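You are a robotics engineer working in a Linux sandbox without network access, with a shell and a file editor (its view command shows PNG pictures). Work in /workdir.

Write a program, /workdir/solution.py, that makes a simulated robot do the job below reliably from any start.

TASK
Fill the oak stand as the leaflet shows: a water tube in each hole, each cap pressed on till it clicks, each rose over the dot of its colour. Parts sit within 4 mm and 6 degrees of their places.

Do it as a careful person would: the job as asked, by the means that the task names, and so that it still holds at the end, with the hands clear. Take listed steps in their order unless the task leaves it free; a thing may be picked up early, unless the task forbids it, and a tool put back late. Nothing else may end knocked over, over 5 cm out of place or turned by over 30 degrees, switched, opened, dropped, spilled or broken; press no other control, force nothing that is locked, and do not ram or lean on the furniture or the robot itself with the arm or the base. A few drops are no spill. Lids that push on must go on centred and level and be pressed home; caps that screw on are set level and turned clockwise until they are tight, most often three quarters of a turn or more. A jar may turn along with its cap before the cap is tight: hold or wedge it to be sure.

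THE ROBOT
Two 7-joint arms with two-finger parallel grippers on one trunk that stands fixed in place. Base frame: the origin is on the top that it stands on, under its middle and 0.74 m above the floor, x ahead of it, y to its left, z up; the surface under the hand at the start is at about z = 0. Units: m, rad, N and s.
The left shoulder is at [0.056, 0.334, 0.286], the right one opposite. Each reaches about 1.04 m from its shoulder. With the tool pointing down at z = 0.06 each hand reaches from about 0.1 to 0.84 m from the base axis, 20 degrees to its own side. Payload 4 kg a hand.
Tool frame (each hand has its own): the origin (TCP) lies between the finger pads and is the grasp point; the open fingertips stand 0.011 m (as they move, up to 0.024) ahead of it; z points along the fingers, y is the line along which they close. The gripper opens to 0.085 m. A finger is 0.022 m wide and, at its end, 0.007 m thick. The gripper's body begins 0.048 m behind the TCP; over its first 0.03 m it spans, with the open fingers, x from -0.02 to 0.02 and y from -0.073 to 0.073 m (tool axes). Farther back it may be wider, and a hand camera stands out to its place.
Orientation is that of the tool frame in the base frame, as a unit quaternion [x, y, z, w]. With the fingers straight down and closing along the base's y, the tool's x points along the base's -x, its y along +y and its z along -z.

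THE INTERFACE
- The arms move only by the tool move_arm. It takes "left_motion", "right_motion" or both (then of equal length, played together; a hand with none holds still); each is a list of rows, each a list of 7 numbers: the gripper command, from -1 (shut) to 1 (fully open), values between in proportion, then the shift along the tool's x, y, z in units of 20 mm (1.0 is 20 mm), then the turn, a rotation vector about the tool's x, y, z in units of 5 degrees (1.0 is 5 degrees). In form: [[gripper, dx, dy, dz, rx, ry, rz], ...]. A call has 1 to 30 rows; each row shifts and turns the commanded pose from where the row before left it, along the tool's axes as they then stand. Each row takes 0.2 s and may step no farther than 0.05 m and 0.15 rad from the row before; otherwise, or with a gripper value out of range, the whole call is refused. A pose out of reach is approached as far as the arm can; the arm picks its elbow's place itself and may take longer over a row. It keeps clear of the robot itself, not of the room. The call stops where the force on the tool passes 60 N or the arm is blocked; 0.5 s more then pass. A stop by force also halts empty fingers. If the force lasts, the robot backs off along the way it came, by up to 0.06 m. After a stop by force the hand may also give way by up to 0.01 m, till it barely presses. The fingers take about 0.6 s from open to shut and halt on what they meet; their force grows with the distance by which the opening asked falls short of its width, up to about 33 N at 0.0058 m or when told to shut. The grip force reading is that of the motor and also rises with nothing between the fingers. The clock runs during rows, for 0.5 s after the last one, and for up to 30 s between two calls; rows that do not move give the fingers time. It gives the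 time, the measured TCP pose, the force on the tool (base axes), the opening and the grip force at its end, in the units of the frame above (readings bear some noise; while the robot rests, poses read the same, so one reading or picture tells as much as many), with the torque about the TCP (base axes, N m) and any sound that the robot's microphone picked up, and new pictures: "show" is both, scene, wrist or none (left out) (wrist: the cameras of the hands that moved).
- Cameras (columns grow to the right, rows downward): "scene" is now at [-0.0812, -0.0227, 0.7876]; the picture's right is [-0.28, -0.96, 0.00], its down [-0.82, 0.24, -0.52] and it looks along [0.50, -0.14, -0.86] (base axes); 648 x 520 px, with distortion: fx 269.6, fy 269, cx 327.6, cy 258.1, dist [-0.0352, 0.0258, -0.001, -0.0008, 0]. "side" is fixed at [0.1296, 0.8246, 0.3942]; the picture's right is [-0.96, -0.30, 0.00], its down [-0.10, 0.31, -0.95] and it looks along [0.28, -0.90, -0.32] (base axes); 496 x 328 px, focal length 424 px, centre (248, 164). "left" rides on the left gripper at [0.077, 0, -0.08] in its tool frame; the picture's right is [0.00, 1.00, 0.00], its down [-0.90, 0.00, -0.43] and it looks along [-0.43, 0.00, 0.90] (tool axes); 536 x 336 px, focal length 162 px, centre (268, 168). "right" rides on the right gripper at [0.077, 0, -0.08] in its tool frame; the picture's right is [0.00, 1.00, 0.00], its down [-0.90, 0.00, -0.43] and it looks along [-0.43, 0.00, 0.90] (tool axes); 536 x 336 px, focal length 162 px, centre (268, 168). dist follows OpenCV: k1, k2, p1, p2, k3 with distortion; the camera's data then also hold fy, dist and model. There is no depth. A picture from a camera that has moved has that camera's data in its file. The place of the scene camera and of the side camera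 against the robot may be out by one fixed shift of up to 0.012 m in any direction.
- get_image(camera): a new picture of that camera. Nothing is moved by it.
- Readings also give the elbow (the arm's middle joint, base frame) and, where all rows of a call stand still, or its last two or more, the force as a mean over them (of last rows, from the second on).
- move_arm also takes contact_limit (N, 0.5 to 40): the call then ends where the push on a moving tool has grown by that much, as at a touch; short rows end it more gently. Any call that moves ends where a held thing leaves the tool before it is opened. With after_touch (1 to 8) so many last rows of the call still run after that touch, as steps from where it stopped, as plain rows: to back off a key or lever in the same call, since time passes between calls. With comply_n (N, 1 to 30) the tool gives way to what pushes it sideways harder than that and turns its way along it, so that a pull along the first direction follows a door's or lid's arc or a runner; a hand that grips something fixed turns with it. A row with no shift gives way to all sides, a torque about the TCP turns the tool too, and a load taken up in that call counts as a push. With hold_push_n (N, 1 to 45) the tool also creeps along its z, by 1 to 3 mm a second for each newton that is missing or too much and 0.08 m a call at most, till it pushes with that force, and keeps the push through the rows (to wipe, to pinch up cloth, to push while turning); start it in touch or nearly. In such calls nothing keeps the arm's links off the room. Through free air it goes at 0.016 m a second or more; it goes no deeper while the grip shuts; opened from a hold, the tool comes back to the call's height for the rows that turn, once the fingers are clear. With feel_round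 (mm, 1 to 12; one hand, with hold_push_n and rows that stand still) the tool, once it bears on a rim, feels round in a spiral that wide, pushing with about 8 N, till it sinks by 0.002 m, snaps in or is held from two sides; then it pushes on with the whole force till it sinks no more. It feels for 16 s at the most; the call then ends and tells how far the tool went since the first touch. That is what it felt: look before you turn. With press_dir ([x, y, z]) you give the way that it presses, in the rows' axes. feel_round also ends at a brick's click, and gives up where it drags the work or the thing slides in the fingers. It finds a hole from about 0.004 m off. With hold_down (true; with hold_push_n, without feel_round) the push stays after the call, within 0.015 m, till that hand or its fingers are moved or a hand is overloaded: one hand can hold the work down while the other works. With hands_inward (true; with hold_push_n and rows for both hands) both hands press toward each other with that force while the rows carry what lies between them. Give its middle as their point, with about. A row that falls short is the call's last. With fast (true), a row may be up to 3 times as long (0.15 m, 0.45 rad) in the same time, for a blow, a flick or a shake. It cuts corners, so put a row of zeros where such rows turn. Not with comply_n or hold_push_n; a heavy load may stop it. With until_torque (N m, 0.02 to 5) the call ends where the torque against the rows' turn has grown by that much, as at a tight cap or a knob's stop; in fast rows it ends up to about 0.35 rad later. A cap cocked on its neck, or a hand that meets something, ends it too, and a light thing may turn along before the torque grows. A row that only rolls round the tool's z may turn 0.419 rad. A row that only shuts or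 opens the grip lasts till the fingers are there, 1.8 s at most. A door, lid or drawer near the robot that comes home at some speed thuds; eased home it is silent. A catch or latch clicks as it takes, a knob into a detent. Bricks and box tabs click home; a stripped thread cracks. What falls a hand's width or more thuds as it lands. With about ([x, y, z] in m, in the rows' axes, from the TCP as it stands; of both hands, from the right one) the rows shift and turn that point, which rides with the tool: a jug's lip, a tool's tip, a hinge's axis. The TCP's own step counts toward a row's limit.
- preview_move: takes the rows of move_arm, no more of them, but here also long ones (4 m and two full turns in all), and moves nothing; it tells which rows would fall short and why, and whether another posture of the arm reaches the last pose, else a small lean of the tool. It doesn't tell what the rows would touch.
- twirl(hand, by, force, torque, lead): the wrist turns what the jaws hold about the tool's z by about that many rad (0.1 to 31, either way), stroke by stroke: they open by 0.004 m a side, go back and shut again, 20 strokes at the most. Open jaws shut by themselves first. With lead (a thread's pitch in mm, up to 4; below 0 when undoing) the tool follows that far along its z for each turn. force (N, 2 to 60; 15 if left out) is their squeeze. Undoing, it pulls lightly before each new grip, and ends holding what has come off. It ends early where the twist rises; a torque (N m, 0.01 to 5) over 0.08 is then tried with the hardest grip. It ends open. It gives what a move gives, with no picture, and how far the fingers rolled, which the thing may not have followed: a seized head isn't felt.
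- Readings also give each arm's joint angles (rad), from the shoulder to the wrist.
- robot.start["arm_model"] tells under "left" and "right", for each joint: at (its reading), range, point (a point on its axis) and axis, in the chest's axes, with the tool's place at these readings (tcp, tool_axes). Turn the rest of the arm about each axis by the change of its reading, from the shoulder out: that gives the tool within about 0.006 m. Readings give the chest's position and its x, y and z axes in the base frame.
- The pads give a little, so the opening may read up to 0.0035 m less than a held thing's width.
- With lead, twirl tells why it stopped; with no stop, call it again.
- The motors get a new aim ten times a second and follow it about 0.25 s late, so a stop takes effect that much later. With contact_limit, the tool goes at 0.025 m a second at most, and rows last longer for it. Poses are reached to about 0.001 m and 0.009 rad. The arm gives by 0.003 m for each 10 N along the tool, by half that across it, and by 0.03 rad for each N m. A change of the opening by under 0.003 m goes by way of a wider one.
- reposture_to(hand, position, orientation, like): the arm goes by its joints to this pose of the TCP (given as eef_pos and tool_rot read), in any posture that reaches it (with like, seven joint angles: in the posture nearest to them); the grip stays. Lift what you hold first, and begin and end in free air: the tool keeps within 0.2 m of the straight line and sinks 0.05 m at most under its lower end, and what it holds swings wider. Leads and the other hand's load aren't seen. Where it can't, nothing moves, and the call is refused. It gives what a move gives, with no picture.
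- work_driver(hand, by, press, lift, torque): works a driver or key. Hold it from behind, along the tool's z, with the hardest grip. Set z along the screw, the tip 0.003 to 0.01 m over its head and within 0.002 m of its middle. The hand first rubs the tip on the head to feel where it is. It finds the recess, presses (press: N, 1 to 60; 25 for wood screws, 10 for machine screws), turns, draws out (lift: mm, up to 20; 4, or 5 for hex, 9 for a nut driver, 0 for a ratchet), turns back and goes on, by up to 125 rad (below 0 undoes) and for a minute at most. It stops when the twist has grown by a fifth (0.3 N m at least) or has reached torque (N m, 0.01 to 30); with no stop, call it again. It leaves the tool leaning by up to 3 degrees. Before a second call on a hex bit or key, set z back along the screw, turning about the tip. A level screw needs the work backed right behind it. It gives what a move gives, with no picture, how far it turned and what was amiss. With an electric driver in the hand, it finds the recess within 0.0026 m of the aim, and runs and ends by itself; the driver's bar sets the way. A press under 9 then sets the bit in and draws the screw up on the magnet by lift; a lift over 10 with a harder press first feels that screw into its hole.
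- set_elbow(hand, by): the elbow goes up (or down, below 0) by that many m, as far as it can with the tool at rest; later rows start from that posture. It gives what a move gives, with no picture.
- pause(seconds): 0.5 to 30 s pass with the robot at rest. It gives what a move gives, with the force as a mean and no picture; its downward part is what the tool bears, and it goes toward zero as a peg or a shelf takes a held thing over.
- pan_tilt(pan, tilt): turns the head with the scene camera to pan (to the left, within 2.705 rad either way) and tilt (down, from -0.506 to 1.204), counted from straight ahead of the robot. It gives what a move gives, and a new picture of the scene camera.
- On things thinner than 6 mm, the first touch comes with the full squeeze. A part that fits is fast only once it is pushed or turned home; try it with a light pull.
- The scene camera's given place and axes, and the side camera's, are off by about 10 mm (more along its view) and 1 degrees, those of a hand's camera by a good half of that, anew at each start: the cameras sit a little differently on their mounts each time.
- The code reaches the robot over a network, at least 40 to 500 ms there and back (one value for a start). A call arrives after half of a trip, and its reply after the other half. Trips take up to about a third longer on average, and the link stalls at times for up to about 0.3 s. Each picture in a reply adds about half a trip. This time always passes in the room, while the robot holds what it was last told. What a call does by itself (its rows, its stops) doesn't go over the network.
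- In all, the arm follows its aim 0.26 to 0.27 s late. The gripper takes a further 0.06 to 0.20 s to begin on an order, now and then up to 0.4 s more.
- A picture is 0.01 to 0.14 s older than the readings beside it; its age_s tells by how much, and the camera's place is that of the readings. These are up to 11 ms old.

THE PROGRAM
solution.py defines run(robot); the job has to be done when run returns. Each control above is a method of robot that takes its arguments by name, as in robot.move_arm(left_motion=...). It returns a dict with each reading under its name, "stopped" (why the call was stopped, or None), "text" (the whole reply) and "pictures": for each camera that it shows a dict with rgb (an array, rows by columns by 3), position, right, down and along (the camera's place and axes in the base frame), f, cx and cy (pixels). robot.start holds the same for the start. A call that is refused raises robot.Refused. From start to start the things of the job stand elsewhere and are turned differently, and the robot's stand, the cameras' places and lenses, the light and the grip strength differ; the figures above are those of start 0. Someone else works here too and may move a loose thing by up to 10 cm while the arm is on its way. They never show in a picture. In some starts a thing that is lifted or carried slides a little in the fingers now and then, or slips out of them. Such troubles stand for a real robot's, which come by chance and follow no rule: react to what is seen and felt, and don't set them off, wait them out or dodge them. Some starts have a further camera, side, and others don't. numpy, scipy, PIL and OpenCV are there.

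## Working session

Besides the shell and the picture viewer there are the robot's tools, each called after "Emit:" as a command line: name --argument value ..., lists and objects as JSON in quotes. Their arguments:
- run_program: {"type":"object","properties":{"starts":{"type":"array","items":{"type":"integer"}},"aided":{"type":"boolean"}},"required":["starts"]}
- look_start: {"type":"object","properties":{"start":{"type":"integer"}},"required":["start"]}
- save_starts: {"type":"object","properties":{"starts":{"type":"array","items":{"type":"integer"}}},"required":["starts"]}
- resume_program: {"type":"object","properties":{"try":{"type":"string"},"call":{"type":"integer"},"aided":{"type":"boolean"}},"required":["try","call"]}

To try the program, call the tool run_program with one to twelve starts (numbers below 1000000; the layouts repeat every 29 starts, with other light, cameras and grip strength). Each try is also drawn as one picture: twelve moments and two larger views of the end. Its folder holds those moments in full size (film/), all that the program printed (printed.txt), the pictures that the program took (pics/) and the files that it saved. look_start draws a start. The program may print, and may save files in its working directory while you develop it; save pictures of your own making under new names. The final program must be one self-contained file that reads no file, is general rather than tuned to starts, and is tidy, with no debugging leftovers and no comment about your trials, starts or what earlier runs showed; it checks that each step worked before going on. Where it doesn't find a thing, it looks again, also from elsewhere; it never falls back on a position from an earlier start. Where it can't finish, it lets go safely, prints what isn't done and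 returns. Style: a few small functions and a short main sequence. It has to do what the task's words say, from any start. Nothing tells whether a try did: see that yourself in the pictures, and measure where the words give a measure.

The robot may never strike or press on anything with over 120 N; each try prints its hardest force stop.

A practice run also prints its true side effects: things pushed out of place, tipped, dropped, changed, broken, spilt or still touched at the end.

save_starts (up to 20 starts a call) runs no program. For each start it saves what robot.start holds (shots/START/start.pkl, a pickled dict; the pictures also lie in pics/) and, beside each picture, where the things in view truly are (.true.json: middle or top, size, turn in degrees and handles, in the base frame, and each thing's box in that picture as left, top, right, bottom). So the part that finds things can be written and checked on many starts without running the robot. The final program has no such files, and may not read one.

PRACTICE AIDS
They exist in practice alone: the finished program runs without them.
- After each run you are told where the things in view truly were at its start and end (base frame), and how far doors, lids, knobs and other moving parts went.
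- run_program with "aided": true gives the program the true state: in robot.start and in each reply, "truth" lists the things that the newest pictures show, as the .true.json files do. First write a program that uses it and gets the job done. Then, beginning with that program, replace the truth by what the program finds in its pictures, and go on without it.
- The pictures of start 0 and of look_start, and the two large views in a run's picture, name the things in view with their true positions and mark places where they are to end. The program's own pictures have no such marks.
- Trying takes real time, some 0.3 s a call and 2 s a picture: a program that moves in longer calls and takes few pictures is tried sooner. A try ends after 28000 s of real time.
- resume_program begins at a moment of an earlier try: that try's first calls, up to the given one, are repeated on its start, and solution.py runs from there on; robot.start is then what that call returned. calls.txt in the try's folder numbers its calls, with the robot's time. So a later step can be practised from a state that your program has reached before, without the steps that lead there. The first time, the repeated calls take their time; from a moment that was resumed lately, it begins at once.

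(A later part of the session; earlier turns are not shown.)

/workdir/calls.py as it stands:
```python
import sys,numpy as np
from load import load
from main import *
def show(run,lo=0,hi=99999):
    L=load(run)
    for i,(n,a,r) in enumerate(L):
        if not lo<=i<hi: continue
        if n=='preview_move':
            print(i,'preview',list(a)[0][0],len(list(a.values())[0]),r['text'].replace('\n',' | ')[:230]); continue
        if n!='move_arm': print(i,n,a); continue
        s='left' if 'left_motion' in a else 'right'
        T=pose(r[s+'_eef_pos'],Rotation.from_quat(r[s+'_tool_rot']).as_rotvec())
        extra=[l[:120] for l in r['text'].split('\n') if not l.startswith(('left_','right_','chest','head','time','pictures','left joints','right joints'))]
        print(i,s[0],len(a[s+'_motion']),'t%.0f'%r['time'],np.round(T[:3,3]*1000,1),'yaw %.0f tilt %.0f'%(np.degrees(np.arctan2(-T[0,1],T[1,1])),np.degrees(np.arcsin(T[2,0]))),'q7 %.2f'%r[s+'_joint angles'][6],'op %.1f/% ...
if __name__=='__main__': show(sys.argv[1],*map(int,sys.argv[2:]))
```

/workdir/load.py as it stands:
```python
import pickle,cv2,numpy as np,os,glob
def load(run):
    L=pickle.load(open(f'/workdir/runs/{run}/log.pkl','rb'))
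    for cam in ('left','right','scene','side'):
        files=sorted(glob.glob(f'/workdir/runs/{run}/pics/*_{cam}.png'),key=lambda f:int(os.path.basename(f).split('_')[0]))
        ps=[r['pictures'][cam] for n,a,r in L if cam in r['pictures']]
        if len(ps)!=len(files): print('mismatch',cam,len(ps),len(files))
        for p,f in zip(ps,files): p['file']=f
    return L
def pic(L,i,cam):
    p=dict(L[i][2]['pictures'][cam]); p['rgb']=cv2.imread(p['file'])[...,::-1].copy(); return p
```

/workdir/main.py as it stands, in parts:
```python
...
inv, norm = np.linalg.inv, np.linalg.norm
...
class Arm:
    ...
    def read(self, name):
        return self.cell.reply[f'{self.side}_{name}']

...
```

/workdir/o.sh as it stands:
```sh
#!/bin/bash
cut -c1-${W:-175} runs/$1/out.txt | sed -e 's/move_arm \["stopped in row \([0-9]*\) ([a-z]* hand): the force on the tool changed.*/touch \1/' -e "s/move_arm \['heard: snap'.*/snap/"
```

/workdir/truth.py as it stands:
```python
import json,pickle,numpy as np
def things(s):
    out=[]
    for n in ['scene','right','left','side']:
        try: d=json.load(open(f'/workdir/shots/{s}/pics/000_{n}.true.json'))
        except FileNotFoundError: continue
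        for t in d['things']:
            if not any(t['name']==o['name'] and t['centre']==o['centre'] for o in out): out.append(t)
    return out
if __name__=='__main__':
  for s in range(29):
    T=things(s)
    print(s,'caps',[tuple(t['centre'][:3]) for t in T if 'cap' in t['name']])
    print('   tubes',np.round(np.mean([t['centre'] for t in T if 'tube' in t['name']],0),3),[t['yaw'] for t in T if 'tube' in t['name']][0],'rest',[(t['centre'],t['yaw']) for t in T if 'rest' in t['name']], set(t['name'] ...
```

```bash
cd /workdir; ./s.sh 025_start8 025_start1 025_start15 025_start9
```

```text
== 025_start8
63 CALIB [0.   0.   1.   1.   1.   1.   0.91 1.   0.99 0.99 1.   1.   1.   1.   1.   1.   1.   0.63] [(array([ 1.6, -0.8,  4.7]), array([-0.4 , -0.55,  0.36])), (array([ 
111 PICK tube 1 right (330, 30)
132   measure tube [115.4  -7.7   5.4] lean 0.8@-146 moved [ 0.2 -0.1 -6.6] turned 0.8 [0.94] err [-1.  -1.  -6.6] true tilt 0
132   is_seated False err [-1.  -0.7  0. ] true tilt 0
132 SETBACK the tube did not stay in place
137   measure tube [115.7  -7.   12.3] lean 5.1@-153 moved [-0.9 -0.1  0.2] turned 5.1 [0.98] err [-3.5 -1.7  0.1] true tilt 0
194 PICK tube 4 left (0, 30)
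217   measure tube [ 115.1 -223.6   15.8] lean 0.0@169 moved [0.3 0.1 3.8] turned 0.0 [0.79] err [-0.9  0.4  3.8] true tilt 0
268 PICK cap 1 right (315, 15)
281   measure cap [113.7  -7.7 134.8] lean 7.4@-149 moved [-1.3 -0.1 -1.5] turned 7.3 [0.86 0.77] err [-0.1 -0.1  0.3] true tilt 0
299 PICK cap 2 right (0, 0)
307 SETBACK the cap did not come up
362 PICK cap 3 right (0, 15)
375   measure cap [ 114.3 -153.9  137.1] lean 2.7@140 moved [-0.9 -0.1  0.8] turned 2.5 [0.48 0.75] err [0.  0.3 1.6] true tilt 1
394 PICK cap 4 left (270, -45)
416   push False foot [-0.1 -0.8 -0.1] F [0.8, 0.3, -0.2]
432 PICK rose 0 right (0, -90)
433   measure rose [ 256.8 -375.6   31.8] lean 93.5@-5 moved [0.  0.6 4.1] turned 0.6 [0.95] err [ 8.4 -1.3 -1. ] true tilt 93
470 SETBACK the rose cannot be reached
494 SETBACK the rose cannot be reached
516 SETBACK the rose cannot be reached
['470 STATE [3, 2, 2, 2, 2] t=788 cpu 59']
== 025_start1
67 CALIB [0.93 0.   0.99 0.   0.   1.   0.99 0.97 1.   0.99 1.   1.   0.91 1.   1.   0.96 0.99 0.41] [(array([ 3.7,  0.4, -0. ]), array([ 0.06, -0.35, -0.02])), (array([ 
72 PICK tube 0 right (0, 0)
85   measure tube [211.7 162.1  98.4] lean 2.7@37 moved [0.8 0.  2.1] turned 2.6 [0.49 0.88] err [ 0.2 -0.8  1.4] true tilt 1
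89   measure tube [211.9 161.8  98.3] lean 2.9@41 moved [1.  0.1 2. ] turned 2.8 [0.46 0.88] err [ 0.4 -0.8  1.2] true tilt 1
95   push False foot [ 0.2  0.5 -3.3] F [-0.9, -0.2, 1.4]
109   measure tube [217.7 165.5  11. ] lean 9.4@-144 moved [ 0.4 -0.7 -1.3] turned 9.4 [0.89] err [-2.6 -3.3 -1.5] true tilt 0
152 PICK tube 2 right (30, -15)
170   push False foot [ 0.2 -0.  -2.9] F [-0.2, 0.3, -1.0]
180   push False foot [ 1.3 -0.7 -2.5] F [-1.0, 0.1, 0.0]
185   measure tube [216.2  21.9  98.2] lean 1.3@-138 moved [-1.5  0.3  0.6] turned 1.5 [0.36 0.9 ] err [-0.5 -0.7  2.2] true tilt 1
194   push False foot [ 0.8 -1.2 -2.7] F [0.2, -0.6, -0.3]
202   push False foot [-0.3 -2.  -2.8] F [-1.6, -0.5, 1.0]
203 SETBACK the tube did not go in
208   set_down [210.9  18.6 133.5]
214   measure tube [218.   22.1  12.5] lean 10.6@-152 moved [-0.2  0.1  0.2] turned 10.6 [0.92] err [-3.5 -2.3 -0.2] true tilt 0
288 PICK cap 0 right (0, 0)
301   measure cap [212.8 164.3 143.6] lean 9.8@-9 moved [-0.1 -0.4  2.7] turned 9.8 [0.74 0.63] err [0.9 0.1 1. ] true tilt 12
318 PICK cap 1 right (0, 0)
331   measure cap [213.4  93.3 139.1] lean 15.6@1 moved [-0.5 -0.1  2.1] turned 15.9 [0.57 0.57] err [0.1 0.3 1.3] true tilt 16
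334   measure cap [215.5  92.3 136.3] lean 5.5@95 moved [ 0.1 -0.   0.4] turned 5.1 [0.79 0.48] err [ 0.5 -0.1  0.8] true tilt 1
344   push False foot [1.1 1.8 1.5] F [0.5, 0.2, 1.3]
383 PICK cap 3 left (180, 0)
386   measure cap [379.7 309.8  -4.9] lean 0.0@0 moved [-2.7  0.9 -6.4] turned 0.0 [0.88 0.87] err [-4.3  0.8 -5.4] true tilt 0
397   measure cap [220.  -53.1 139.4] lean 0.2@175 moved [ 2.8 -1.1  1.2] turned 0.5 [0.59 0.  ] err [  7.   -1.1 -11.1] true tilt 3
401   measure cap [197.3 -52.1 146.9] lean 1.8@24 moved [-19.7   0.3   8.5] turned 1.6 [0.2  0.78] err [-15.6   0.   -3.6] true tilt 3
405   measure cap [219.3 -53.  140.2] lean 0.5@-28 moved [ 2.2 -0.9  2. ] turned 0.4 [0.59 0.  ] err [  6.4  -1.  -10.3] true tilt 3
409   measure cap [218.8 -52.9 142.3] lean 4.9@-179 moved [ 1.1 -1.   4.1] turned 5.1 [0.61 0.  ] err [ 5.3 -0.9 -8.3] true tilt 3
413   measure cap [214.3 -53.1 150.6] lean 7.8@180 moved [-3.8 -1.  12.4] turned 8.0 [0.42 0.63] err [ 0.4 -1.1  0.1] true tilt 3
416   measure cap [215.3 -53.6 136.9] lean 4.3@130 moved [-0.2  0.5 -0.1] turned 4.0 [0.47 0.51] err [ 1.  -0.2  0.4] true tilt 5
419   measure cap [215.1 -51.4 137.7] lean 7.3@3 moved [-0.   0.1  1.2] turned 7.4 [0.44 0.51] err [ 0.9 -0.4  1.2] true tilt 8
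422   measure cap [217.3 -52.  135.1] lean 4.2@-170 moved [-0.   0.  -1.1] turned 5.4 [0.45 0.59] err [ 0.9 -0.1  0.6] true tilt 6
423 SETBACK the cap did not go in
428   set_down [381.5 312.5  24.4]
433   is_seated False err [  1.  -72.7  -0.5] true tilt 0
438   is_seated False err [  1.  -72.7  -0.5] true tilt 0
464 PICK cap 3 left (180, 0)
477   measure cap [215.5 -51.6 139.3] lean 2.2@172 moved [ 0.4 -0.3  0.7] turned 2.3 [0.48 0.78] err [ 0.3 -0.6  1.7] true tilt 1
492 PICK cap 4 right (165, -30)
508   push False foot [ 1.7 -0.2  0.7] F [0.0, -0.5, 0.2]
513   measure cap [ 217.8 -121.4  138.5] lean 0.9@-124 moved [-1.   1.6  1.6] turned 1.3 [0.53 0.87] err [1.8 0.5 3. ] true tilt 1
516   push False foot [ 0.2 -0.6  2.9] F [-0.1, -0.4, -0.3]
577 PICK rose 1 left (0, -90)
619     . left hand out of reach, approached as far as the arm can: row 3 (row 3: the arm would meet the robot's body; short by 0.005 m and 0.0 rad)"]
624     . left hand out of reach, approached as far as the arm can: row 1 (row 1: the arm would meet the other arm; short by 0.03 m and 0.0 rad)']
717 PICK rose 4 right (0, -90)
740 SETBACK the rose did not come up
765 PICK rose 4 right (0, -90)
778     . stopped in row 2 (right hand): the held thing left the tool; the commanded pose is now the measured one']
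782     . stopped in row 2 (right hand): the held thing left the tool; the commanded pose is now the measured one']
['713 STATE [3, 3, 3, 3, 2] t=1172 cpu 63']
== 025_start15
63 CALIB [0.83 0.   1.   0.   0.   1.   0.76 0.9  1.   1.   1.   1.   0.7  1.   0.99 0.82 0.82 0.84] [(array([ 0.4,  2.4, 14.4]), array([ 0.2 , -0.04, -0.46])), (array([-
218 PICK cap 0 right (345, 0)
231   measure tube [259.8 162.9  12.2] lean 3.8@24 moved [-4.  -0.6  0.2] turned 3.8 [1.   0.94] err [-2.8 -1.   0.1] true tilt 0
244 PICK cap 1 left (60, 0)
247   measure cap [428.6 254.4   0.9] lean 0.0@0 moved [ 0.3  0.2 -0.6] turned 0.0 [1. 0.] err [-24.4 -58.6   0.4] true tilt 0
247 SETBACK the cap is not where it was seen
324 PICK cap 3 right (315, 15)
327   measure cap [201.3 351.8   2.6] lean 0.0@0 moved [-0.1  0.6  1.1] turned 0.0 [1.   0.98] err [ 0.3 -1.2  2.1] true tilt 0
350 PICK cap 4 left (165, 0)
351   measure cap [337.1  88.    1.5] lean 0.0@0 moved [-0.4  3.   0. ] turned 0.0 [0.95] err [-1.9  1.  -3. ] true tilt 0
376 PICK rose 0 right (0, -90)
390     . stopped in row 2 (right hand): the held thing left the tool; the commanded pose is now the measured one']
394     . stopped in row 2 (right hand): the held thing left the tool; the commanded pose is now the measured one']
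460 PICK rose 2 right (0, -90)
476     . stopped in row 2 (right hand): the held thing left the tool; the commanded pose is now the measured one']
499 PICK rose 3 right (0, -90)
514     . stopped in row 2 (right hand): the held thing left the tool; the commanded pose is now the measured one']
518     . stopped in row 2 (right hand): the held thing left the tool; the commanded pose is now the measured one']
540   is_seated False err [-2.1  4.1 -2. ] true tilt 4
540 SETBACK the rose did not stay in place
545   is_seated False err [-2.1  4.1 -2. ] true tilt 4
550   is_seated False err [-2.1  4.1 -2. ] true tilt 4
572 SETBACK no rose was seen
594 SETBACK no rose was seen
616 SETBACK no rose was seen
['494 STATE [3, 3, 3, 2, 2] t=849 cpu 56']
== 025_start9
62 CALIB [0.   0.   0.95 1.   1.   1.   0.82 0.98 1.   1.   1.   1.   0.39 1.   0.99 0.99 1.   0.7 ] [(array([0.6, 2.2, 3.1]), array([ 0.44, -0.14,  0.77])), (array([-1.5
94 PICK tube 1 right (15, 0)
114   measure tube [166.9 -55.6  11.1] lean 7.1@-123 moved [ 0.4 -0.3 -1. ] turned 7.1 [1.] err [-0.9 -2.8 -1.2] true tilt 0
118 PICK tube 2 left (30, 0)
131   measure tube [ 160.2 -128.1   95.8] lean 2.1@-26 moved [ 0.5 -0.2  0.4] turned 2.3 [0.48 0.86] err [-1.4  0.2 -0.3] true tilt 0
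135   measure tube [ 163.1 -129.3   99.1] lean 0.1@-62 moved [ 1.1 -0.3  3.8] turned 0.2 [0.86 0.86] err [ 0.1 -0.4  3.1] true tilt 0
147 PICK tube 3 left (30, 15)
150   measure tube [283.4 259.5   1.8] lean 0.0@0 moved [ 1.   0.  -3.2] turned 0.0 [1. 1.] err [ 0.4  0.5 -3.2] true tilt 0
273 PICK cap 2 right (0, 15)
293 SETBACK the cap cannot be reached
316 SETBACK the cap cannot be reached
338 SETBACK the cap cannot be reached
360 SETBACK the cap cannot be reached
382 SETBACK the cap cannot be reached
['293 STATE [2, 2, 2, 1, 1] t=606 cpu 46']
```

```bash
cd /workdir; cat > sq.py <<'E'
import sys,re
from load import load
for run in sys.argv[1:]:
    L=load(run); txt=open(f'runs/{run}/out.txt').read()
    for m in re.finditer(r'(\d+) PICK rose (\d) (\w+)',txt):
        i=int(m.group(1)); s=m.group(3); out=[]; 
        for j in range(i,min(i+60,len(L))):
            n,a,r=L[j]
            if n!='move_arm' or s+'_motion' not in a: continue
            ask=(a[s+'_motion'][-1][0]+1)*42.5
            if r[s+'_grip_force']>0.4: out.append(f"{ask:.1f}>{r[s+'_opening']*1000:.1f}/{r[s+'_grip_force']}"+('!' if 'left the tool' in r['text'] else '')+('T' if 'force on the tool' in r['text'] else ''))
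            if out and ask>51: break
        print(run,m.group(2),*out[:9],'max',max([float(re.sub('[!T]','',o.split('/')[1])) for o in out] or [0]))
E
python3 sq.py 025_start15 025_start1 025_start8 023_start14 022_start14 021_start3;  ./o.sh 025_start15 | sed -n '/PICK rose 0/,/PICK rose 2/p' | cut -c1-150
```

```text
025_start15 0 43.6>44.0/1.6 42.6>42.7/0.5! 39.8>41.4/4.9 38.8>39.9/2.5! 37.8>39.2/4.6 36.8>39.1/9.0 36.8>39.1/8.3 36.8>38.8/7.1 36.8>38.8/6.6 max 9.0
025_start15 1 40.8>41.6/4.8 39.8>41.7/3.9 36.0>38.0/8.1 36.0>38.0/8.1 36.0>38.0/7.9 36.0>38.0/8.0 36.0>38.0/8.2 36.0>38.0/7.7 36.0>38.0/7.6 max 8.5
025_start15 2 40.8>41.5/1.0 38.0>39.6/3.5! 37.0>38.9/7.5 37.0>38.9/7.6 37.0>38.9/7.3 37.0>38.9/7.7 37.0>38.9/7.4 37.0>38.9/7.1 37.0>38.9/7.5 max 7.9
025_start15 3 40.8>40.5/3.8 37.0>38.3/4.8 36.0>38.5/4.8! 35.0>37.6/7.7 35.0>37.6/8.4 35.0>37.6/7.6 35.0>37.6/7.4 35.0>37.6/7.4 35.0>37.6/7.4 max 8.4
025_start1 0 43.6>44.0/1.7 42.6>43.7/2.2 41.6>43.5/3.5 40.6>42.9/5.0 39.6>41.7/8.8 39.6>41.7/8.6 39.6>41.7/8.8 39.6>41.7/8.4 39.6>41.7/9.3 max 9.3
025_start1 1 40.8>41.1/4.3 39.8>41.6/4.4 38.8>40.9/7.2 38.8>40.9/7.3 38.8>40.9/7.2 38.8>40.9/6.8 38.8>40.9/6.8 38.8>40.9/7.0 38.8>40.9/6.4 max 7.3
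025_start1 2 49.2>49.8/1.4 max 1.4
025_start1 3 40.8>41.5/0.5 38.0>40.0/6.0 37.0>39.9/6.4 36.0>39.5/9.7 36.0>39.5/9.4 36.0>39.5/9.3 36.0>39.5/9.4 36.0>39.5/8.9 36.0>39.5/9.6 max 9.7
025_start1 4 38.0>38.1/0.5 35.2>37.3/3.6 34.2>36.5/5.8 33.2>35.6/8.6 max 8.6
025_start1 4 43.6>44.2/0.7 38.0>39.2/2.5 37.0>38.6/3.5! 36.0>38.1/5.9 35.0>37.6/9.2 35.0>37.6/9.2 35.0>37.6/9.3 35.0>37.6/8.4 35.0>37.6/8.9 max 9.5
025_start8 0 43.6>44.4/2.6 42.6>44.3/2.4 41.6>43.7/4.3 40.6>43.5/6.9 39.6>43.0/7.9 39.6>43.0/8.0 39.6>43.0/7.6 39.6>43.0/7.4 39.6>43.0/7.7 max 8.0
023_start14 0 43.6>44.2/2.7 39.8>41.4/4.8 39.8>41.4/4.3 39.8>41.4/4.5 39.8>41.4/4.8 39.8>41.4/4.1 39.8>41.4/4.8 39.8>41.4/4.3 39.8>41.4/4.1 max 4.8
023_start14 1 38.0>39.7/3.3 37.0>38.9/6.1 37.0>38.9/5.5 37.0>38.9/5.5 37.0>38.9/5.6 37.0>38.9/5.7 37.0>38.9/5.8 37.0>38.9/5.5 37.0>38.9/5.8 max 6.1
023_start14 2 52.0>52.0/0.5T max 0.5
023_start14 3 40.8>42.0/1.0 38.0>39.8/6.6 38.0>39.8/6.4 38.0>39.9/5.5 38.0>39.9/5.1 38.0>39.9/5.6 38.0>39.9/5.2 38.0>39.9/5.0 38.0>39.9/5.8 max 6.6
023_start14 4 35.2>36.6/4.0 max 4.0
023_start14 4 35.2>36.1/0.5 32.4>34.9/5.9 32.4>34.9/5.8 32.4>34.9/5.4 32.4>34.9/5.4 32.4>34.9/5.4 32.4>34.9/5.3 32.4>34.9/5.8 32.4>34.9/5.3 max 5.9
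022_start14 0 43.0>43.9/0.9! 40.8>41.3/2.3! 38.2>40.9/6.2 38.2>40.9/6.0 38.2>40.9/5.9 38.2>40.9/6.1 38.2>40.9/6.0 38.2>40.9/5.4 38.2>40.0/6.1T max 6.2
022_start14 1 39.9>40.2/4.5 37.1>39.5/9.8 36.4>39.4/11.0 36.4>39.4/12.1 36.4>39.4/11.2 36.4>39.4/11.5 36.4>39.4/11.4 36.4>39.4/11.3 36.4>39.4/11.3 max 12.1
022_start14 2 39.9>41.1/5.0 38.0>40.9/6.5 38.0>40.9/6.0 38.0>40.9/6.0 38.0>40.9/6.5 38.0>40.9/6.8 38.0>40.9/6.3 38.0>40.9/6.1 38.0>40.6/5.4T max 6.8
022_start14 3 40.0>40.3/4.2 37.2>40.2/8.0 37.2>40.2/7.3 37.2>39.7/6.5 37.2>39.7/7.2 37.2>39.7/6.6 37.2>39.7/6.8 37.2>39.7/7.1 37.2>39.7/7.0 max 8.0
022_start14 4 52.0>52.7/0.5T max 0.5
021_start3 0 44.3>44.4/1.0 41.8>42.3/0.7! 39.7>41.6/3.9 39.7>41.6/3.7 39.7>41.6/3.4 39.7>41.6/3.3 39.7>41.6/4.0 39.7>41.6/3.5 39.7>41.6/3.9 max 4.0
376 PICK rose 0 right (0, -90) [ 375.6 -270.6   32.1] lean 93.5@-8 t=672
377   measure rose [ 376.1 -268.7   32. ] lean 93.5@-10 moved [0.  0.4 0.2] turned 1.8 [0.99] err [-0.4 -0.8 -0.8] true tilt 93
379   measure rose [ 376.6 -268.4   32. ] lean 93.5@-10 moved [-0.   0.4  0.4] turned 0.1 [0.91 1.  ] err [ 0.  -0.4 -0.8] true tilt 93
381     . touch 6
390     . move_arm ['stopped in row 2 (right hand): the held thing left the tool; the commanded pose is now the measured one']
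394     . move_arm ['stopped in row 2 (right hand): the held thing left the tool; the commanded pose is now the measured one']
399   picked 39.1 8.3
402   carried [275.  157.5 307.9] cam 23 38.8 6.6 [ 0.2  1.  -0.6  1.6 -1.1  1.3 -0.8]
404   watch True left 45 wanted [-133.   47.] dist 157.8 tilt 30 [-0.5  0.4 -0.4  2.1 -0.2  1.1  1. ]
406   measure rose [265.  168.4 140. ] lean 0.4@-122 moved [ 0.8  0.4 -0.9] turned 0.3 [1. 1.] err [-0.4  0.8  0. ] true tilt 1
411   push True foot [  0.    0.4 -78.1] F [-0.7, 0.8, -1.7]
415   is_seated True err [ 1.  -0.9 -2. ] true tilt 1
415 STATE [3, 2, 2, 2, 2] t=728 cpu 54
420 PICK rose 1 right (0, -90) [410.6 -48.1  32.1] lean 93.5@-8 t=739
421   measure rose [414.9 -50.7  31.8] lean 93.5@-6 moved [ 0.  -0.3  4.6] turned 2.0 [0.96] err [ 0.2  0.4 -0. ] true tilt 94
423   measure rose [415.1 -51.   31.8] lean 93.5@-6 moved [0.  0.1 0.3] turned 0.4 [0.96 1.  ] err [ 0.5  0.8 -0. ] true tilt 94
425     . touch 7
441   picked 38.0 8.1
444   carried [276.5  81.7 309.1] cam 158 38.0 8.0 [ 0.1  0.9 -0.5  1.7 -1.1  1.5 -0.7]
446   watch True left 45 wanted [-133.   47.] dist 188.1 tilt 30 [-0.4  0.4 -0.4  2.  -0.2  1.1  0.9]
448   measure rose [264.8  93.1 140.2] lean 0.4@-109 moved [ 0.2  0.9 -0.6] turned 0.3 [0.95 1.  ] err [-1.5 -0.6  0.2] true tilt 0
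450   push True foot [ -0.1  -1.3 -78.4] F [-0.4, 0.3, 0.0]
456   is_seated True err [-2.  -2.9 -1. ] true tilt 2
456 STATE [3, 3, 2, 2, 2] t=791 cpu 55
460 PICK rose 2 right (0, -90) [ 360.6 -340.6   32.1] lean 93.5@-8 t=800
```

```bash
cd /workdir; cat > t1.py <<'E'
from off import *
L=load('025_start15')
keys=set(); heard=[]
for i,(n,a,r) in enumerate(L):
    for t in r.get('truth') or []: keys|=set(t)
    if 'heard' in r['text']: heard.append((i,[l for l in r['text'].split('\n') if 'heard' in l]))
print(keys,heard)
for i in range(376,len(L)):
    n,a,r=L[i]
    if n=='move_arm':
        F=[norm(r[s+'_force']) for s in ('left','right')]
        if max(F)>2.6: print(i,np.round(F,1),list(a))
last={}
for i in range(415,len(L)):
    for t in L[i][2].get('truth') or []:
        if 'rose' in t['name'] and t['tilt']<30 and t['centre'][2]<0.12:
            k=round((t['centre'][1]-0.165)/-0.072); v=(tuple(t['centre']),t['yaw'],t['tilt'])
            if last.get(k)!=v: print(i,k,v); last[k]=v
E
python3 t1.py; python3 calls.py 025_start15 380 386 | cut -c1-150;python3 calls.py 025_start15 424 430 | cut -c1-150; ./o.sh 025_start15 | sed -n '/PICK rose 2/,/SETBACK/p' | cut -c1-150
```

```text
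{'centre', 'yaw', 'tilt', 'name', 'foot_top_z', 'size'} [(235, ['heard: snap']), (290, ['heard: snap']), (315, ['heard: snap']), (342, ['heard: snap']), (367, ['heard: snap'])]
507 [0.7 3. ] ['right_motion']
415 0 ((0.264, 0.165, 0.111), 43.0, 1)
450 1 ((0.266, 0.092, 0.112), 10.0, 0)
451 1 ((0.265, 0.092, 0.113), 10.0, 0)
452 1 ((0.266, 0.092, 0.111), 10.0, 0)
453 1 ((0.265, 0.092, 0.112), 10.0, 0)
454 1 ((0.267, 0.093, 0.11), 8.0, 1)
455 1 ((0.267, 0.094, 0.11), 8.0, 1)
456 1 ((0.267, 0.095, 0.11), 8.0, 2)
457 1 ((0.267, 0.094, 0.11), 8.0, 2)
458 1 ((0.267, 0.094, 0.11), 8.0, 1)
490 2 ((0.266, 0.02, 0.113), 36.0, 1)
491 2 ((0.267, 0.022, 0.113), 36.0, 1)
492 2 ((0.266, 0.02, 0.11), 35.0, 2)
536 3 ((0.266, -0.051, 0.111), 54.0, 0)
537 3 ((0.265, -0.052, 0.111), 54.0, 1)
538 3 ((0.267, -0.056, 0.111), 54.0, 4)
380 r 1 t677 [ 542.6 -296.8   62.7] yaw -9 tilt 4 q7 2.29 op 52.3/0.0 F [-0.1, 0.1, 0.1]  
381 r 6 t679 [ 541.6 -295.8   34.4] yaw -9 tilt 4 q7 2.27 op 52.3/0.1 F [-0.2, -1.2, 0.7]  ['stopped in row 6 (right hand): the force on the tool chan
382 r 1 t680 [ 541.5 -295.6   36.1] yaw -9 tilt 4 q7 2.27 op 52.3/0.1 F [0.5, -0.2, 0.0]  
383 r 2 t681 [ 541.5 -295.6   36.1] yaw -9 tilt 4 q7 2.27 op 56.4/0.1 F [0.4, 0.3, -0.5]  
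384 r 2 t683 [ 541.5 -295.6   36.1] yaw -9 tilt 4 q7 2.27 op 49.2/0.1 F [-0.9, 0.2, 1.3]  
385 r 2 t684 [ 541.5 -295.6   36.1] yaw -9 tilt 4 q7 2.27 op 53.1/0.1 F [0.0, -0.1, 1.0]  
424 r 1 t744 [582.3 -68.1  62.7] yaw -6 tilt 4 q7 2.20 op 52.4/0.1 F [-0.7, 0.2, -0.6]  
425 r 7 t746 [583.  -68.1  34.9] yaw -6 tilt 4 q7 2.19 op 52.4/0.1 F [0.1, 0.3, -0.4]  ['stopped in row 7 (right hand): the force on the tool changed 
426 r 1 t747 [583.7 -67.6  36.6] yaw -6 tilt 4 q7 2.19 op 52.4/0.0 F [-0.1, 0.3, -0.1]  
427 r 2 t748 [583.8 -67.6  36.7] yaw -6 tilt 4 q7 2.19 op 56.3/0.1 F [0.5, -0.8, 0.1]  
428 r 2 t749 [583.8 -67.6  36.7] yaw -6 tilt 4 q7 2.19 op 49.2/0.1 F [0.3, -0.5, 0.9]  
429 r 2 t750 [583.8 -67.6  36.7] yaw -6 tilt 4 q7 2.19 op 53.0/0.1 F [0.4, -0.4, 0.1]  
460 PICK rose 2 right (0, -90) [ 360.6 -340.6   32.1] lean 93.5@-8 t=800
461   measure rose [ 363.5 -341.5   31.9] lean 93.5@-9 moved [ 0.  -1.5  3. ] turned 1.1 [0.95] err [ 0.1  0.5 -0.9] true tilt 94
463   measure rose [ 364.  -341.5   31.8] lean 93.5@-9 moved [0.  0.5 0.5] turned 0.4 [0.86 1.  ] err [ 0.8  1.2 -1. ] true tilt 94
465     . touch 7
476     . move_arm ['stopped in row 2 (right hand): the held thing left the tool; the commanded pose is now the measured one']
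479   picked 38.9 7.6
481   carried [276.8   7.9 307.7] cam 67 38.9 7.3 [ 0.   0.8 -0.3  1.8 -1.   1.6 -0.6]
483   watch True left 45 wanted [-133.   47.] dist 190.8 tilt 30 [ 0.2  0.6 -0.1  1.6 -0.4  1.2 -2.5]
485   measure rose [264.5  17.  138.7] lean 0.6@39 moved [-0.5  0.6 -1.5] turned 0.3 [0.5 1. ] err [-1.8 -1.4 -0.3] true tilt 0
490   push True foot [ -0.9  -1.3 -78.4] F [-0.3, 0.3, -0.9]
494   is_seated True err [-1.   0.1 -1. ] true tilt 2
494 STATE [3, 3, 3, 2, 2] t=849 cpu 56
499 PICK rose 3 right (0, -90) [ 403.7 -122.1   32.1] lean 93.5@-12 t=862
500   measure rose [ 402.2 -123.3   32.1] lean 93.5@-11 moved [-0.  -0.3 -1.2] turned 1.3 [1.] err [-0.6 -0.9 -0.7] true tilt 94
502   measure rose [ 402.5 -123.3   32.1] lean 93.5@-10 moved [0.  0.4 0.3] turned 0.5 [0.91 0.99] err [-0.2 -0.2 -0.7] true tilt 94
514     . move_arm ['stopped in row 2 (right hand): the held thing left the tool; the commanded pose is now the measured one']
518     . move_arm ['stopped in row 2 (right hand): the held thing left the tool; the commanded pose is now the measured one']
521   picked 37.6 8.4
524   carried [273.  -59.  308.6] cam 86 37.6 7.4 [-0.1  0.8 -0.3  1.9 -0.9  1.7 -0.5]
526   watch True left 45 wanted [-133.   47.] dist 190.4 tilt 30 [ 0.4  0.6 -0.1  1.5 -0.5  1.2 -2.6]
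528   measure rose [267.8 -41.5 139.6] lean 3.2@-105 moved [ 0.8 -0.5 -0.6] turned 3.1 [0.83 1.  ] err [-0.6  0.3 -0.5] true tilt 4
531   measure rose [265.3 -51.9 140.6] lean 0.5@-173 moved [-0.   0.5  0.1] turned 0.3 [0.97 1.  ] err [-0.6 -0.  -0.4] true tilt 1
536   push True foot [  1.    0.4 -80.9] F [-0.1, 0.1, -0.8]
540   is_seated False err [-2.1  4.1 -2. ] true tilt 4
540 SETBACK the rose did not stay in place
```

View /workdir/runs/025_start15/film.png

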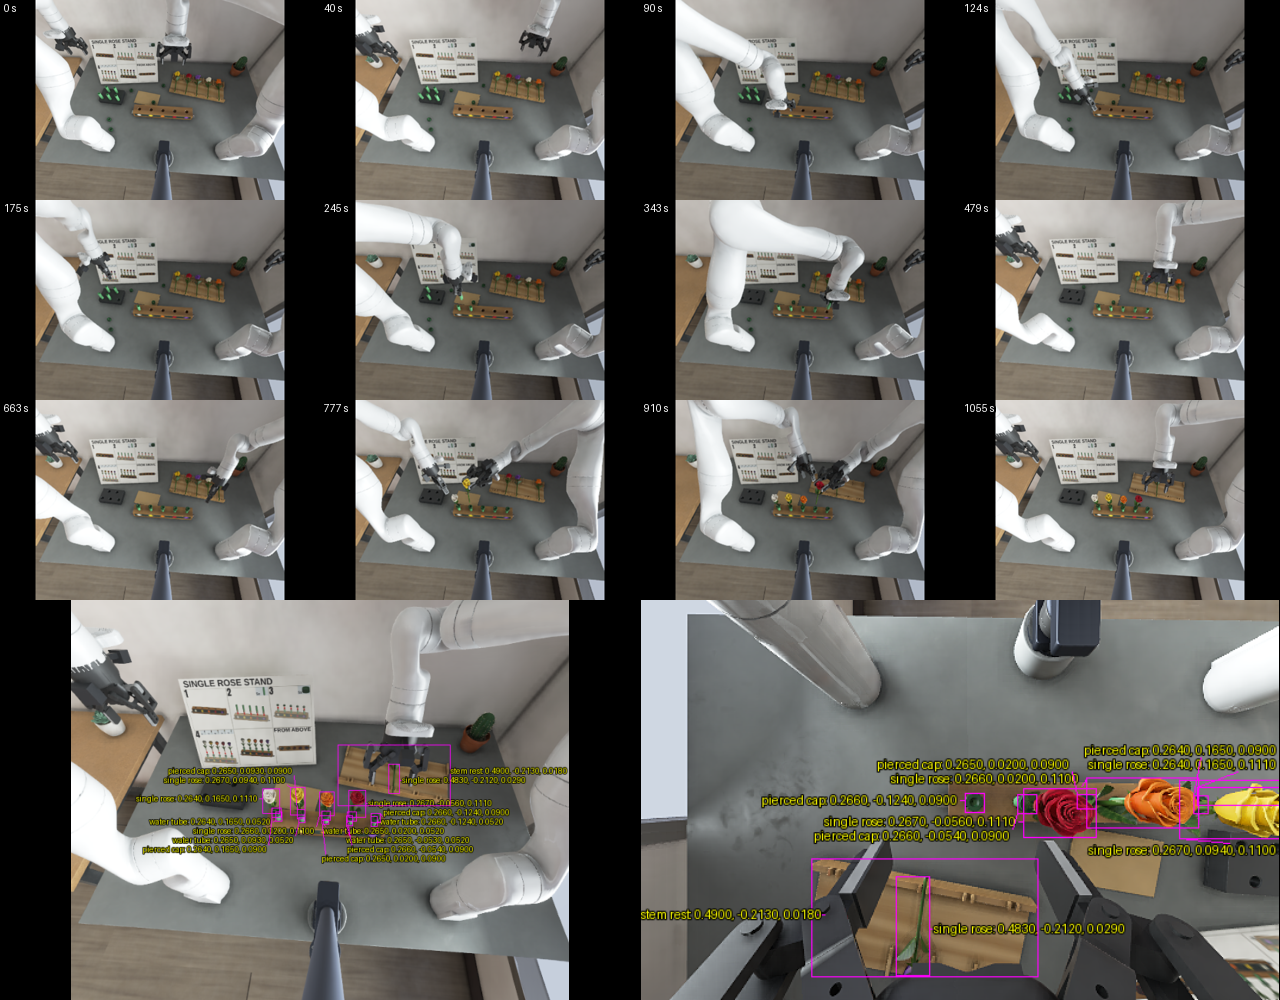

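```bash
cd /workdir; cp solution.py old/sol_025.py; echo "def run(robot): pass" > solution.py
```

```text
(no output)
```

Emit:
resume_program --try "025_start15" --call 399

```text
start 15: the program ran to its end; ended at 704 s after 0 calls; force stops 0; side effects: tube rose0 broken; tube rose0 is still touched; picture: runs/026_start15/film.png
truly, at the start (base frame, m): water tube middle [0.341, 0.429, 0.045], turned -94.0 degrees; single rose middle [0.47, -0.284, 0.027], turned -100.0 degrees; water tube middle [0.337, 0.373, 0.045], turned -94.0 degrees; single rose middle [0.509, -0.061, 0.026], turned -93.0 degrees; water tube middle [0.333, 0.317, 0.045], turned -94.0 degrees; single rose middle [0.457, -0.357, 0.027], turned -99.0 degrees; water tube middle [0.395, 0.397, 0.045], turned -94.0 degrees; single rose middle [0.496, -0.14, 0.027], turned -101.0 degrees; water tube middle [0.391, 0.342, 0.045], turned -94.0 degrees; single rose middle [0.483, -0.211, 0.029], turned -97.0 degrees; pierced cap middle [0.201, 0.353, 0.007], turned 159.0 degrees; pierced cap middle [0.485, 0.029, 0.007], turned 47.0 degrees; pierced cap middle [0.428, 0.254, 0.007], turned -1.0 degrees; pierced cap middle [0.339, 0.087, 0.011], turned -17.0 degrees; pierced cap middle [0.139, 0.325, 0.007], turned 48.0 degrees; leaflet middle [0.588, 0.29, 0.133], turned -84.0 degrees
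truly, at the end (base frame, m): water tube middle [0.265, 0.021, 0.052], turned -69.0 degrees; single rose middle [0.47, -0.285, 0.087], turned -99.0 degrees; water tube middle [0.266, -0.124, 0.052], turned -68.0 degrees; single rose middle [0.509, -0.061, 0.026], turned -93.0 degrees; water tube middle [0.264, 0.165, 0.052], turned -138.0 degrees; single rose middle [0.457, -0.357, 0.027], turned -99.0 degrees; water tube middle [0.264, -0.052, 0.052], turned -156.0 degrees; single rose middle [0.496, -0.14, 0.027], turned -101.0 degrees; water tube middle [0.265, 0.093, 0.052], turned -49.0 degrees; single rose middle [0.483, -0.211, 0.029], turned -97.0 degrees; pierced cap middle [0.264, -0.052, 0.09], turned -156.0 degrees; pierced cap middle [0.264, 0.165, 0.09], turned 67.0 degrees; pierced cap middle [0.265, 0.093, 0.09], turned 3.0 degrees; pierced cap middle [0.266, -0.124, 0.09], turned 178.0 degrees; pierced cap middle [0.265, 0.021, 0.09], turned -115.0 degrees; stem rest middle [0.49, -0.213, 0.018], turned -100.0 degrees
```

Emit:
resume_program --try "025_start15" --call 385

```text
start 15: the program ran to its end; ended at 684 s after 0 calls; force stops 0; side effects: none; picture: runs/027_start15/film.png
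truly, at the start (base frame, m): water tube middle [0.341, 0.429, 0.045], turned -94.0 degrees; single rose middle [0.47, -0.284, 0.027], turned -100.0 degrees; water tube middle [0.337, 0.373, 0.045], turned -94.0 degrees; single rose middle [0.509, -0.061, 0.026], turned -93.0 degrees; water tube middle [0.333, 0.317, 0.045], turned -94.0 degrees; single rose middle [0.457, -0.357, 0.027], turned -99.0 degrees; water tube middle [0.395, 0.397, 0.045], turned -94.0 degrees; single rose middle [0.496, -0.14, 0.027], turned -101.0 degrees; water tube middle [0.391, 0.342, 0.045], turned -94.0 degrees; single rose middle [0.483, -0.211, 0.029], turned -97.0 degrees; pierced cap middle [0.201, 0.353, 0.007], turned 159.0 degrees; pierced cap middle [0.485, 0.029, 0.007], turned 47.0 degrees; pierced cap middle [0.428, 0.254, 0.007], turned -1.0 degrees; pierced cap middle [0.339, 0.087, 0.011], turned -17.0 degrees; pierced cap middle [0.139, 0.325, 0.007], turned 48.0 degrees; leaflet middle [0.588, 0.29, 0.133], turned -84.0 degrees
truly, at the end (base frame, m): water tube middle [0.265, 0.021, 0.052], turned -69.0 degrees; single rose middle [0.47, -0.284, 0.027], turned -100.0 degrees; water tube middle [0.266, -0.124, 0.052], turned -68.0 degrees; single rose middle [0.509, -0.061, 0.026], turned -93.0 degrees; water tube middle [0.264, 0.165, 0.052], turned -138.0 degrees; single rose middle [0.457, -0.357, 0.027], turned -99.0 degrees; water tube middle [0.264, -0.052, 0.052], turned -156.0 degrees; single rose middle [0.496, -0.14, 0.027], turned -101.0 degrees; water tube middle [0.265, 0.093, 0.052], turned -49.0 degrees; single rose middle [0.483, -0.211, 0.029], turned -97.0 degrees; pierced cap middle [0.264, -0.052, 0.09], turned -156.0 degrees; pierced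 cap middle [0.264, 0.165, 0.09], turned 67.0 degrees; pierced cap middle [0.265, 0.093, 0.09], turned 3.0 degrees; pierced cap middle [0.266, -0.124, 0.09], turned 178.0 degrees; pierced cap middle [0.265, 0.021, 0.09], turned -115.0 degrees; stem rest middle [0.49, -0.213, 0.018], turned -100.0 degrees
```

```bash
cd /workdir; grep -n -i "broken\|18 N\|newton" old/*.py old/*.txt 2>/dev/null | head -20; ls old | head -50
```

```text
old/main_020.py:691:    """Closes in small steps until the fingers hold with a few newtons, which does not crush a rose."""
old/main_a.py:779:    """Closes in small steps until the fingers get no farther; so they hold with a few newtons and crush no rose."""
old/sol_025.py:789:    """Closes in small steps until the fingers hold with a few newtons, which crushes no rose."""
base.py
body.py
core.py
e1.py
e10.py
e2.py
e3.py
e4.py
e5.py
e6.py
e7.py
e8.py
e9.py
exp.py
fit.py
main_020.py
main_a.py
mont.py
p1.py
sol_025.py
up.py
```

```bash
cd /workdir; for r in runs/00* runs/01[0-2]*; do echo "$r $(wc -l < $r/calls.txt) $(grep -c -i rose $r/solution.py)"; done; grep -l -i rose old/e*.py; for f in $(grep -l -i rose old/e*.py | tail -4); do echo "--- $f"; head -c 1500 $f; done
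```

```text
runs/003_start8  
runs/004_start0 29 3
runs/005_start0 86 0
runs/005_start20 57 0
runs/005_start6 57 0
runs/005_start8 60 0
runs/006_start0 139 0
runs/007_start0 178 0
runs/008_start0 218 2
runs/009_start0 60 1
runs/010_start0 46 0
runs/011_start0 145 1
runs/012_start0 959 0
old/e8.py
--- old/e8.py
from e6 import *
L=load('005_start0'); V,T,sc,m=calib(L,'right')
L4=pickle.load(open('runs/004_start0/log.pkl','rb'))
V2=[View(r['pictures']['right'],m,toolpose(last,'right')) for cam,tag,r,last in L4 if cam=='right']
for t in sorted([t for t in things(0) if 'rose' in t['name']],key=lambda t:-t['centre'][1]):
    u=np.array([np.cos(np.radians(21)),np.sin(np.radians(21)),-0.06]); u=unit(u); y=unit(np.cross(Z,u))
    c=np.array(t['centre'])
    P=frame(c-u*0.095,np.cross(y,u),y,u)
    P,q=fit(lathe([(0.0015,0),(0.0025,0.001),(0.0025,0.09)],16),P,V2+V[:2],[.01,.01,.01,.1,.1,0],reaches=(8,4,2,2),keep=lambda p:p[:,2]<0.085)
    print(P[:3,3]*1000,P[:3,2],np.degrees(np.arcsin(P[2,2])),round(q,2),np.median(fit.last[1]), (c-P[:3,3])@P[:3,:3]*1000)
    v=V2[1] if t['centre'][1]<-0.3 else V2[2]
    s,w=np.meshgrid(np.arange(-0.02,0.21,0.0002),np.arange(-0.03,0.03,0.0002))
    uv=V2[0].project(put(P,np.dstack([0*s,w,s]))).astype('f4')
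    im=cv2.remap(V2[0].rgb,uv[...,0],uv[...,1],cv2.INTER_CUBIC)
    for k in range(0,21,1): cv2.line(im,(100+k*50,0),(100+k*50,20 if k%5==0 else 8),(255,0,0))
    globals().setdefault('ims',[]).append(im)
cv2.imwrite('v/a.png',cv2.resize(np.vstack(ims).clip(0,255).astype('u1')[...,::-1],None,fx=.7,fy=.7))bash: runs/003_start8/calls.txt: No such file or directory
grep: runs/003_start8/solution.py: No such file or directory
```

```bash
cd /workdir; for r in 009_start0 010_start0 011_start0 012_start0; do echo "=== $r"; awk '/^def run/,0' runs/$r/solution.py | head -48 | cut -c1-190; done; cat runs/012_start0/printed.txt | cut -c1-200 | tail -30
```

```text
=== 009_start0
def run(robot):
    setup(robot)
    for tip,d,w in zip(TIPS,DIRS,(0.005,0.004,0.003,0.002,0.001)):
        yaw=np.degrees(np.arctan2(d[1],d[0]))
        g=tip+d*0.075
        b.width(0.02)
        H=lambda p: hand_pose(p,yaw,0)@pose(-Z*0.012)
        b.go(H(g+Z*0.08)); b.go(H(g),0.01); b.follow([b.aim]); rep('down',b)
        b.width(w,4); rep(f'gripped {w}',b);
        b.go(H(g+Z*0.04),0.01); b.follow([b.aim]*4); rep('up',b); truth('rose',g,'right')
        b.go(H(g),0.01); b.follow([b.aim]*2); b.width(0.02,3);b.go(H(g+Z*0.08))


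class Logged:
    def __init__(self, robot):
        self.robot, self.start, self.Refused, self.log = robot, robot.start, robot.Refused, []
        self.keep('start', {}, robot.start)
    def keep(self, name, args, reply):
        r = dict(reply)
        r['pictures'] = {c: {k: v for k, v in p.items() if k != 'rgb'} for c, p in reply.get('pictures', {}).items()}
        self.log.append((name, args, r))
    def __getattr__(self, name):
        def call(**args):
            reply = getattr(self.robot, name)(**args)
            self.keep(name, args, reply)
            return reply
        return call

_run = run
def run(robot):
    import pickle
    global LOG
    LOG = logged = Logged(robot)
    try:
        _run(logged)
    finally:
        pickle.dump(logged.log, open('log.pkl', 'wb'))
=== 010_start0
def run(robot):
    setup(robot)
    for tip,d,ws in zip(TIPS,DIRS,((0.007,),(0.009,0.0056),(0.005,),(0.0085,0.005),(0.0075,0.0044))):
        yaw=np.degrees(np.arctan2(d[1],d[0]))
        g=tip+d*0.075
        b.width(0.02)
        H=lambda p: hand_pose(p,yaw,0)@pose(-Z*0.012)
        b.go(H(g+Z*0.08)); b.go(H(g),0.01); b.follow([b.aim]); rep('down',b)
        for w in ws:
            b.width(w,1); rep(f'gripped {w}',b); b.width(w,2); rep(f'gripped {w}',b)
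        b.width(0.02,3);b.go(H(g+Z*0.08))


class Logged:
    def __init__(self, robot):
        self.robot, self.start, self.Refused, self.log = robot, robot.start, robot.Refused, []
        self.keep('start', {}, robot.start)
    def keep(self, name, args, reply):
        r = dict(reply)
        r['pictures'] = {c: {k: v for k, v in p.items() if k != 'rgb'} for c, p in reply.get('pictures', {}).items()}
        self.log.append((name, args, r))
    def __getattr__(self, name):
        def call(**args):
            reply = getattr(self.robot, name)(**args)
            self.keep(name, args, reply)
            return reply
        return call

_run = run
def run(robot):
    import pickle
    global LOG
    LOG = logged = Logged(robot)
    try:
        _run(logged)
    finally:
        pickle.dump(logged.log, open('log.pkl', 'wb'))
=== 011_start0
def run(robot):
    setup(robot)
    a.go(hand_pose([0.40,0.13,0.26],0,-65)); a.look()
    a.go(hand_pose([0.46,0.22,0.17],0,-65)); a.look()
    a.go(hand_pose([0.3,0.25,0.3]))
    for tip,d,w in zip(TIPS,DIRS,(0.0043,0.00426,0.0043,0.0045,0.0048)):
        yaw=np.degrees(np.arctan2(d[1],d[0]))
        g=tip+d*0.085
        b.width(0.02)
        H=lambda p: hand_pose(p,yaw,30)@pose(-Z*0.010)
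        b.go(H(g+Z*0.08)); b.go(H(g),0.01); b.follow([b.aim]); rep('down',b); b.look()
        for w0 in (0.02,0.02,0.012,0.012,0.009,0.009,0.0075,0.0075):
            b.width(w0,2); o=b.read('opening'); b.width(w,3); say(w0,o,w,b.read('opening'),b.read('grip_force'))
        b.go(H(g+Z*0.06),0.01); b.follow([b.aim]*4); rep('up',b); truth('rose',g,'right')
        b.go(H(g),0.005,contact_limit=3); b.follow([b.aim]*2); rep('back',b); b.width(0.02,3);b.go(H(g+Z*0.08))


class Logged:
    def __init__(self, robot):
        self.robot, self.start, self.Refused, self.log = robot, robot.start, robot.Refused, []
        self.keep('start', {}, robot.start)
    def keep(self, name, args, reply):
        r = dict(reply)
        r['pictures'] = {c: {k: v for k, v in p.items() if k != 'rgb'} for c, p in reply.get('pictures', {}).items()}
        self.log.append((name, args, r))
    def __getattr__(self, name):
        def call(**args):
            reply = getattr(self.robot, name)(**args)
            self.keep(name, args, reply)
            return reply
        return call

_run = run
def run(robot):
    import pickle
    global LOG
    LOG = logged = Logged(robot)
    try:
        _run(logged)
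    finally:
        pickle.dump(logged.log, open('log.pkl', 'wb'))
=== 012_start0
def run(robot):
    setup(robot)
    def cyc(w0,w,n):
        res=[]
        for i in range(n):
            b.width(w0,1); b.width(w,1); o=b.read('opening'),b.read('grip_force'); b.width(w,1)
            res.append(f"{o[0]*1000:.1f}/{o[1]:.0f}"+("" if abs(o[1]-b.read('grip_force'))<2 else f">{b.read('opening')*1000:.1f}/{b.read('grip_force'):.0f}"))
        say(w0,w,*res)
    say('air')
    for w in (0.001,0.003,0.004,0.0043,0.005,0.0055,0.007):
        for w0 in (0.011,0.02): cyc(w0,w,6)
    plans=[[(w0,w,8) for w in (0.003,0.004,0.0043,0.0046,0.0049,0.0052) for w0 in (0.009,0.013,0.02)],[(0.009,0.0055,20)],[(0.009,0.0052,20)],[(0.009,0.0049,20)],[(0.009,0.0046,20)]]
    for tip,d,plan in zip(TIPS,DIRS,plans):
        yaw=np.degrees(np.arctan2(d[1],d[0]))
        g=tip+d*0.065
        b.width(0.02)
        H=lambda p: hand_pose(p,yaw,30)@pose(-Z*0.008)
        b.go(H(g+Z*0.08)); b.go(H(g),0.01); b.follow([b.aim]); rep('down',b)
        for p in plan: cyc(*p)
        b.look(); b.width(0.02,3);b.go(H(g+Z*0.08))


class Logged:
    def __init__(self, robot):
        self.robot, self.start, self.Refused, self.log = robot, robot.start, robot.Refused, []
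        self.keep('start', {}, robot.start)
    def keep(self, name, args, reply):
        r = dict(reply)
        r['pictures'] = {c: {k: v for k, v in p.items() if k != 'rgb'} for c, p in reply.get('pictures', {}).items()}
        self.log.append((name, args, r))
    def __getattr__(self, name):
        def call(**args):
            reply = getattr(self.robot, name)(**args)
            self.keep(name, args, reply)
            return reply
        return call

_run = run
def run(robot):
    import pickle
    global LOG
    LOG = logged = Logged(robot)
    try:
        _run(logged)
    finally:
        pickle.dump(logged.log, open('log.pkl', 'wb'))
```

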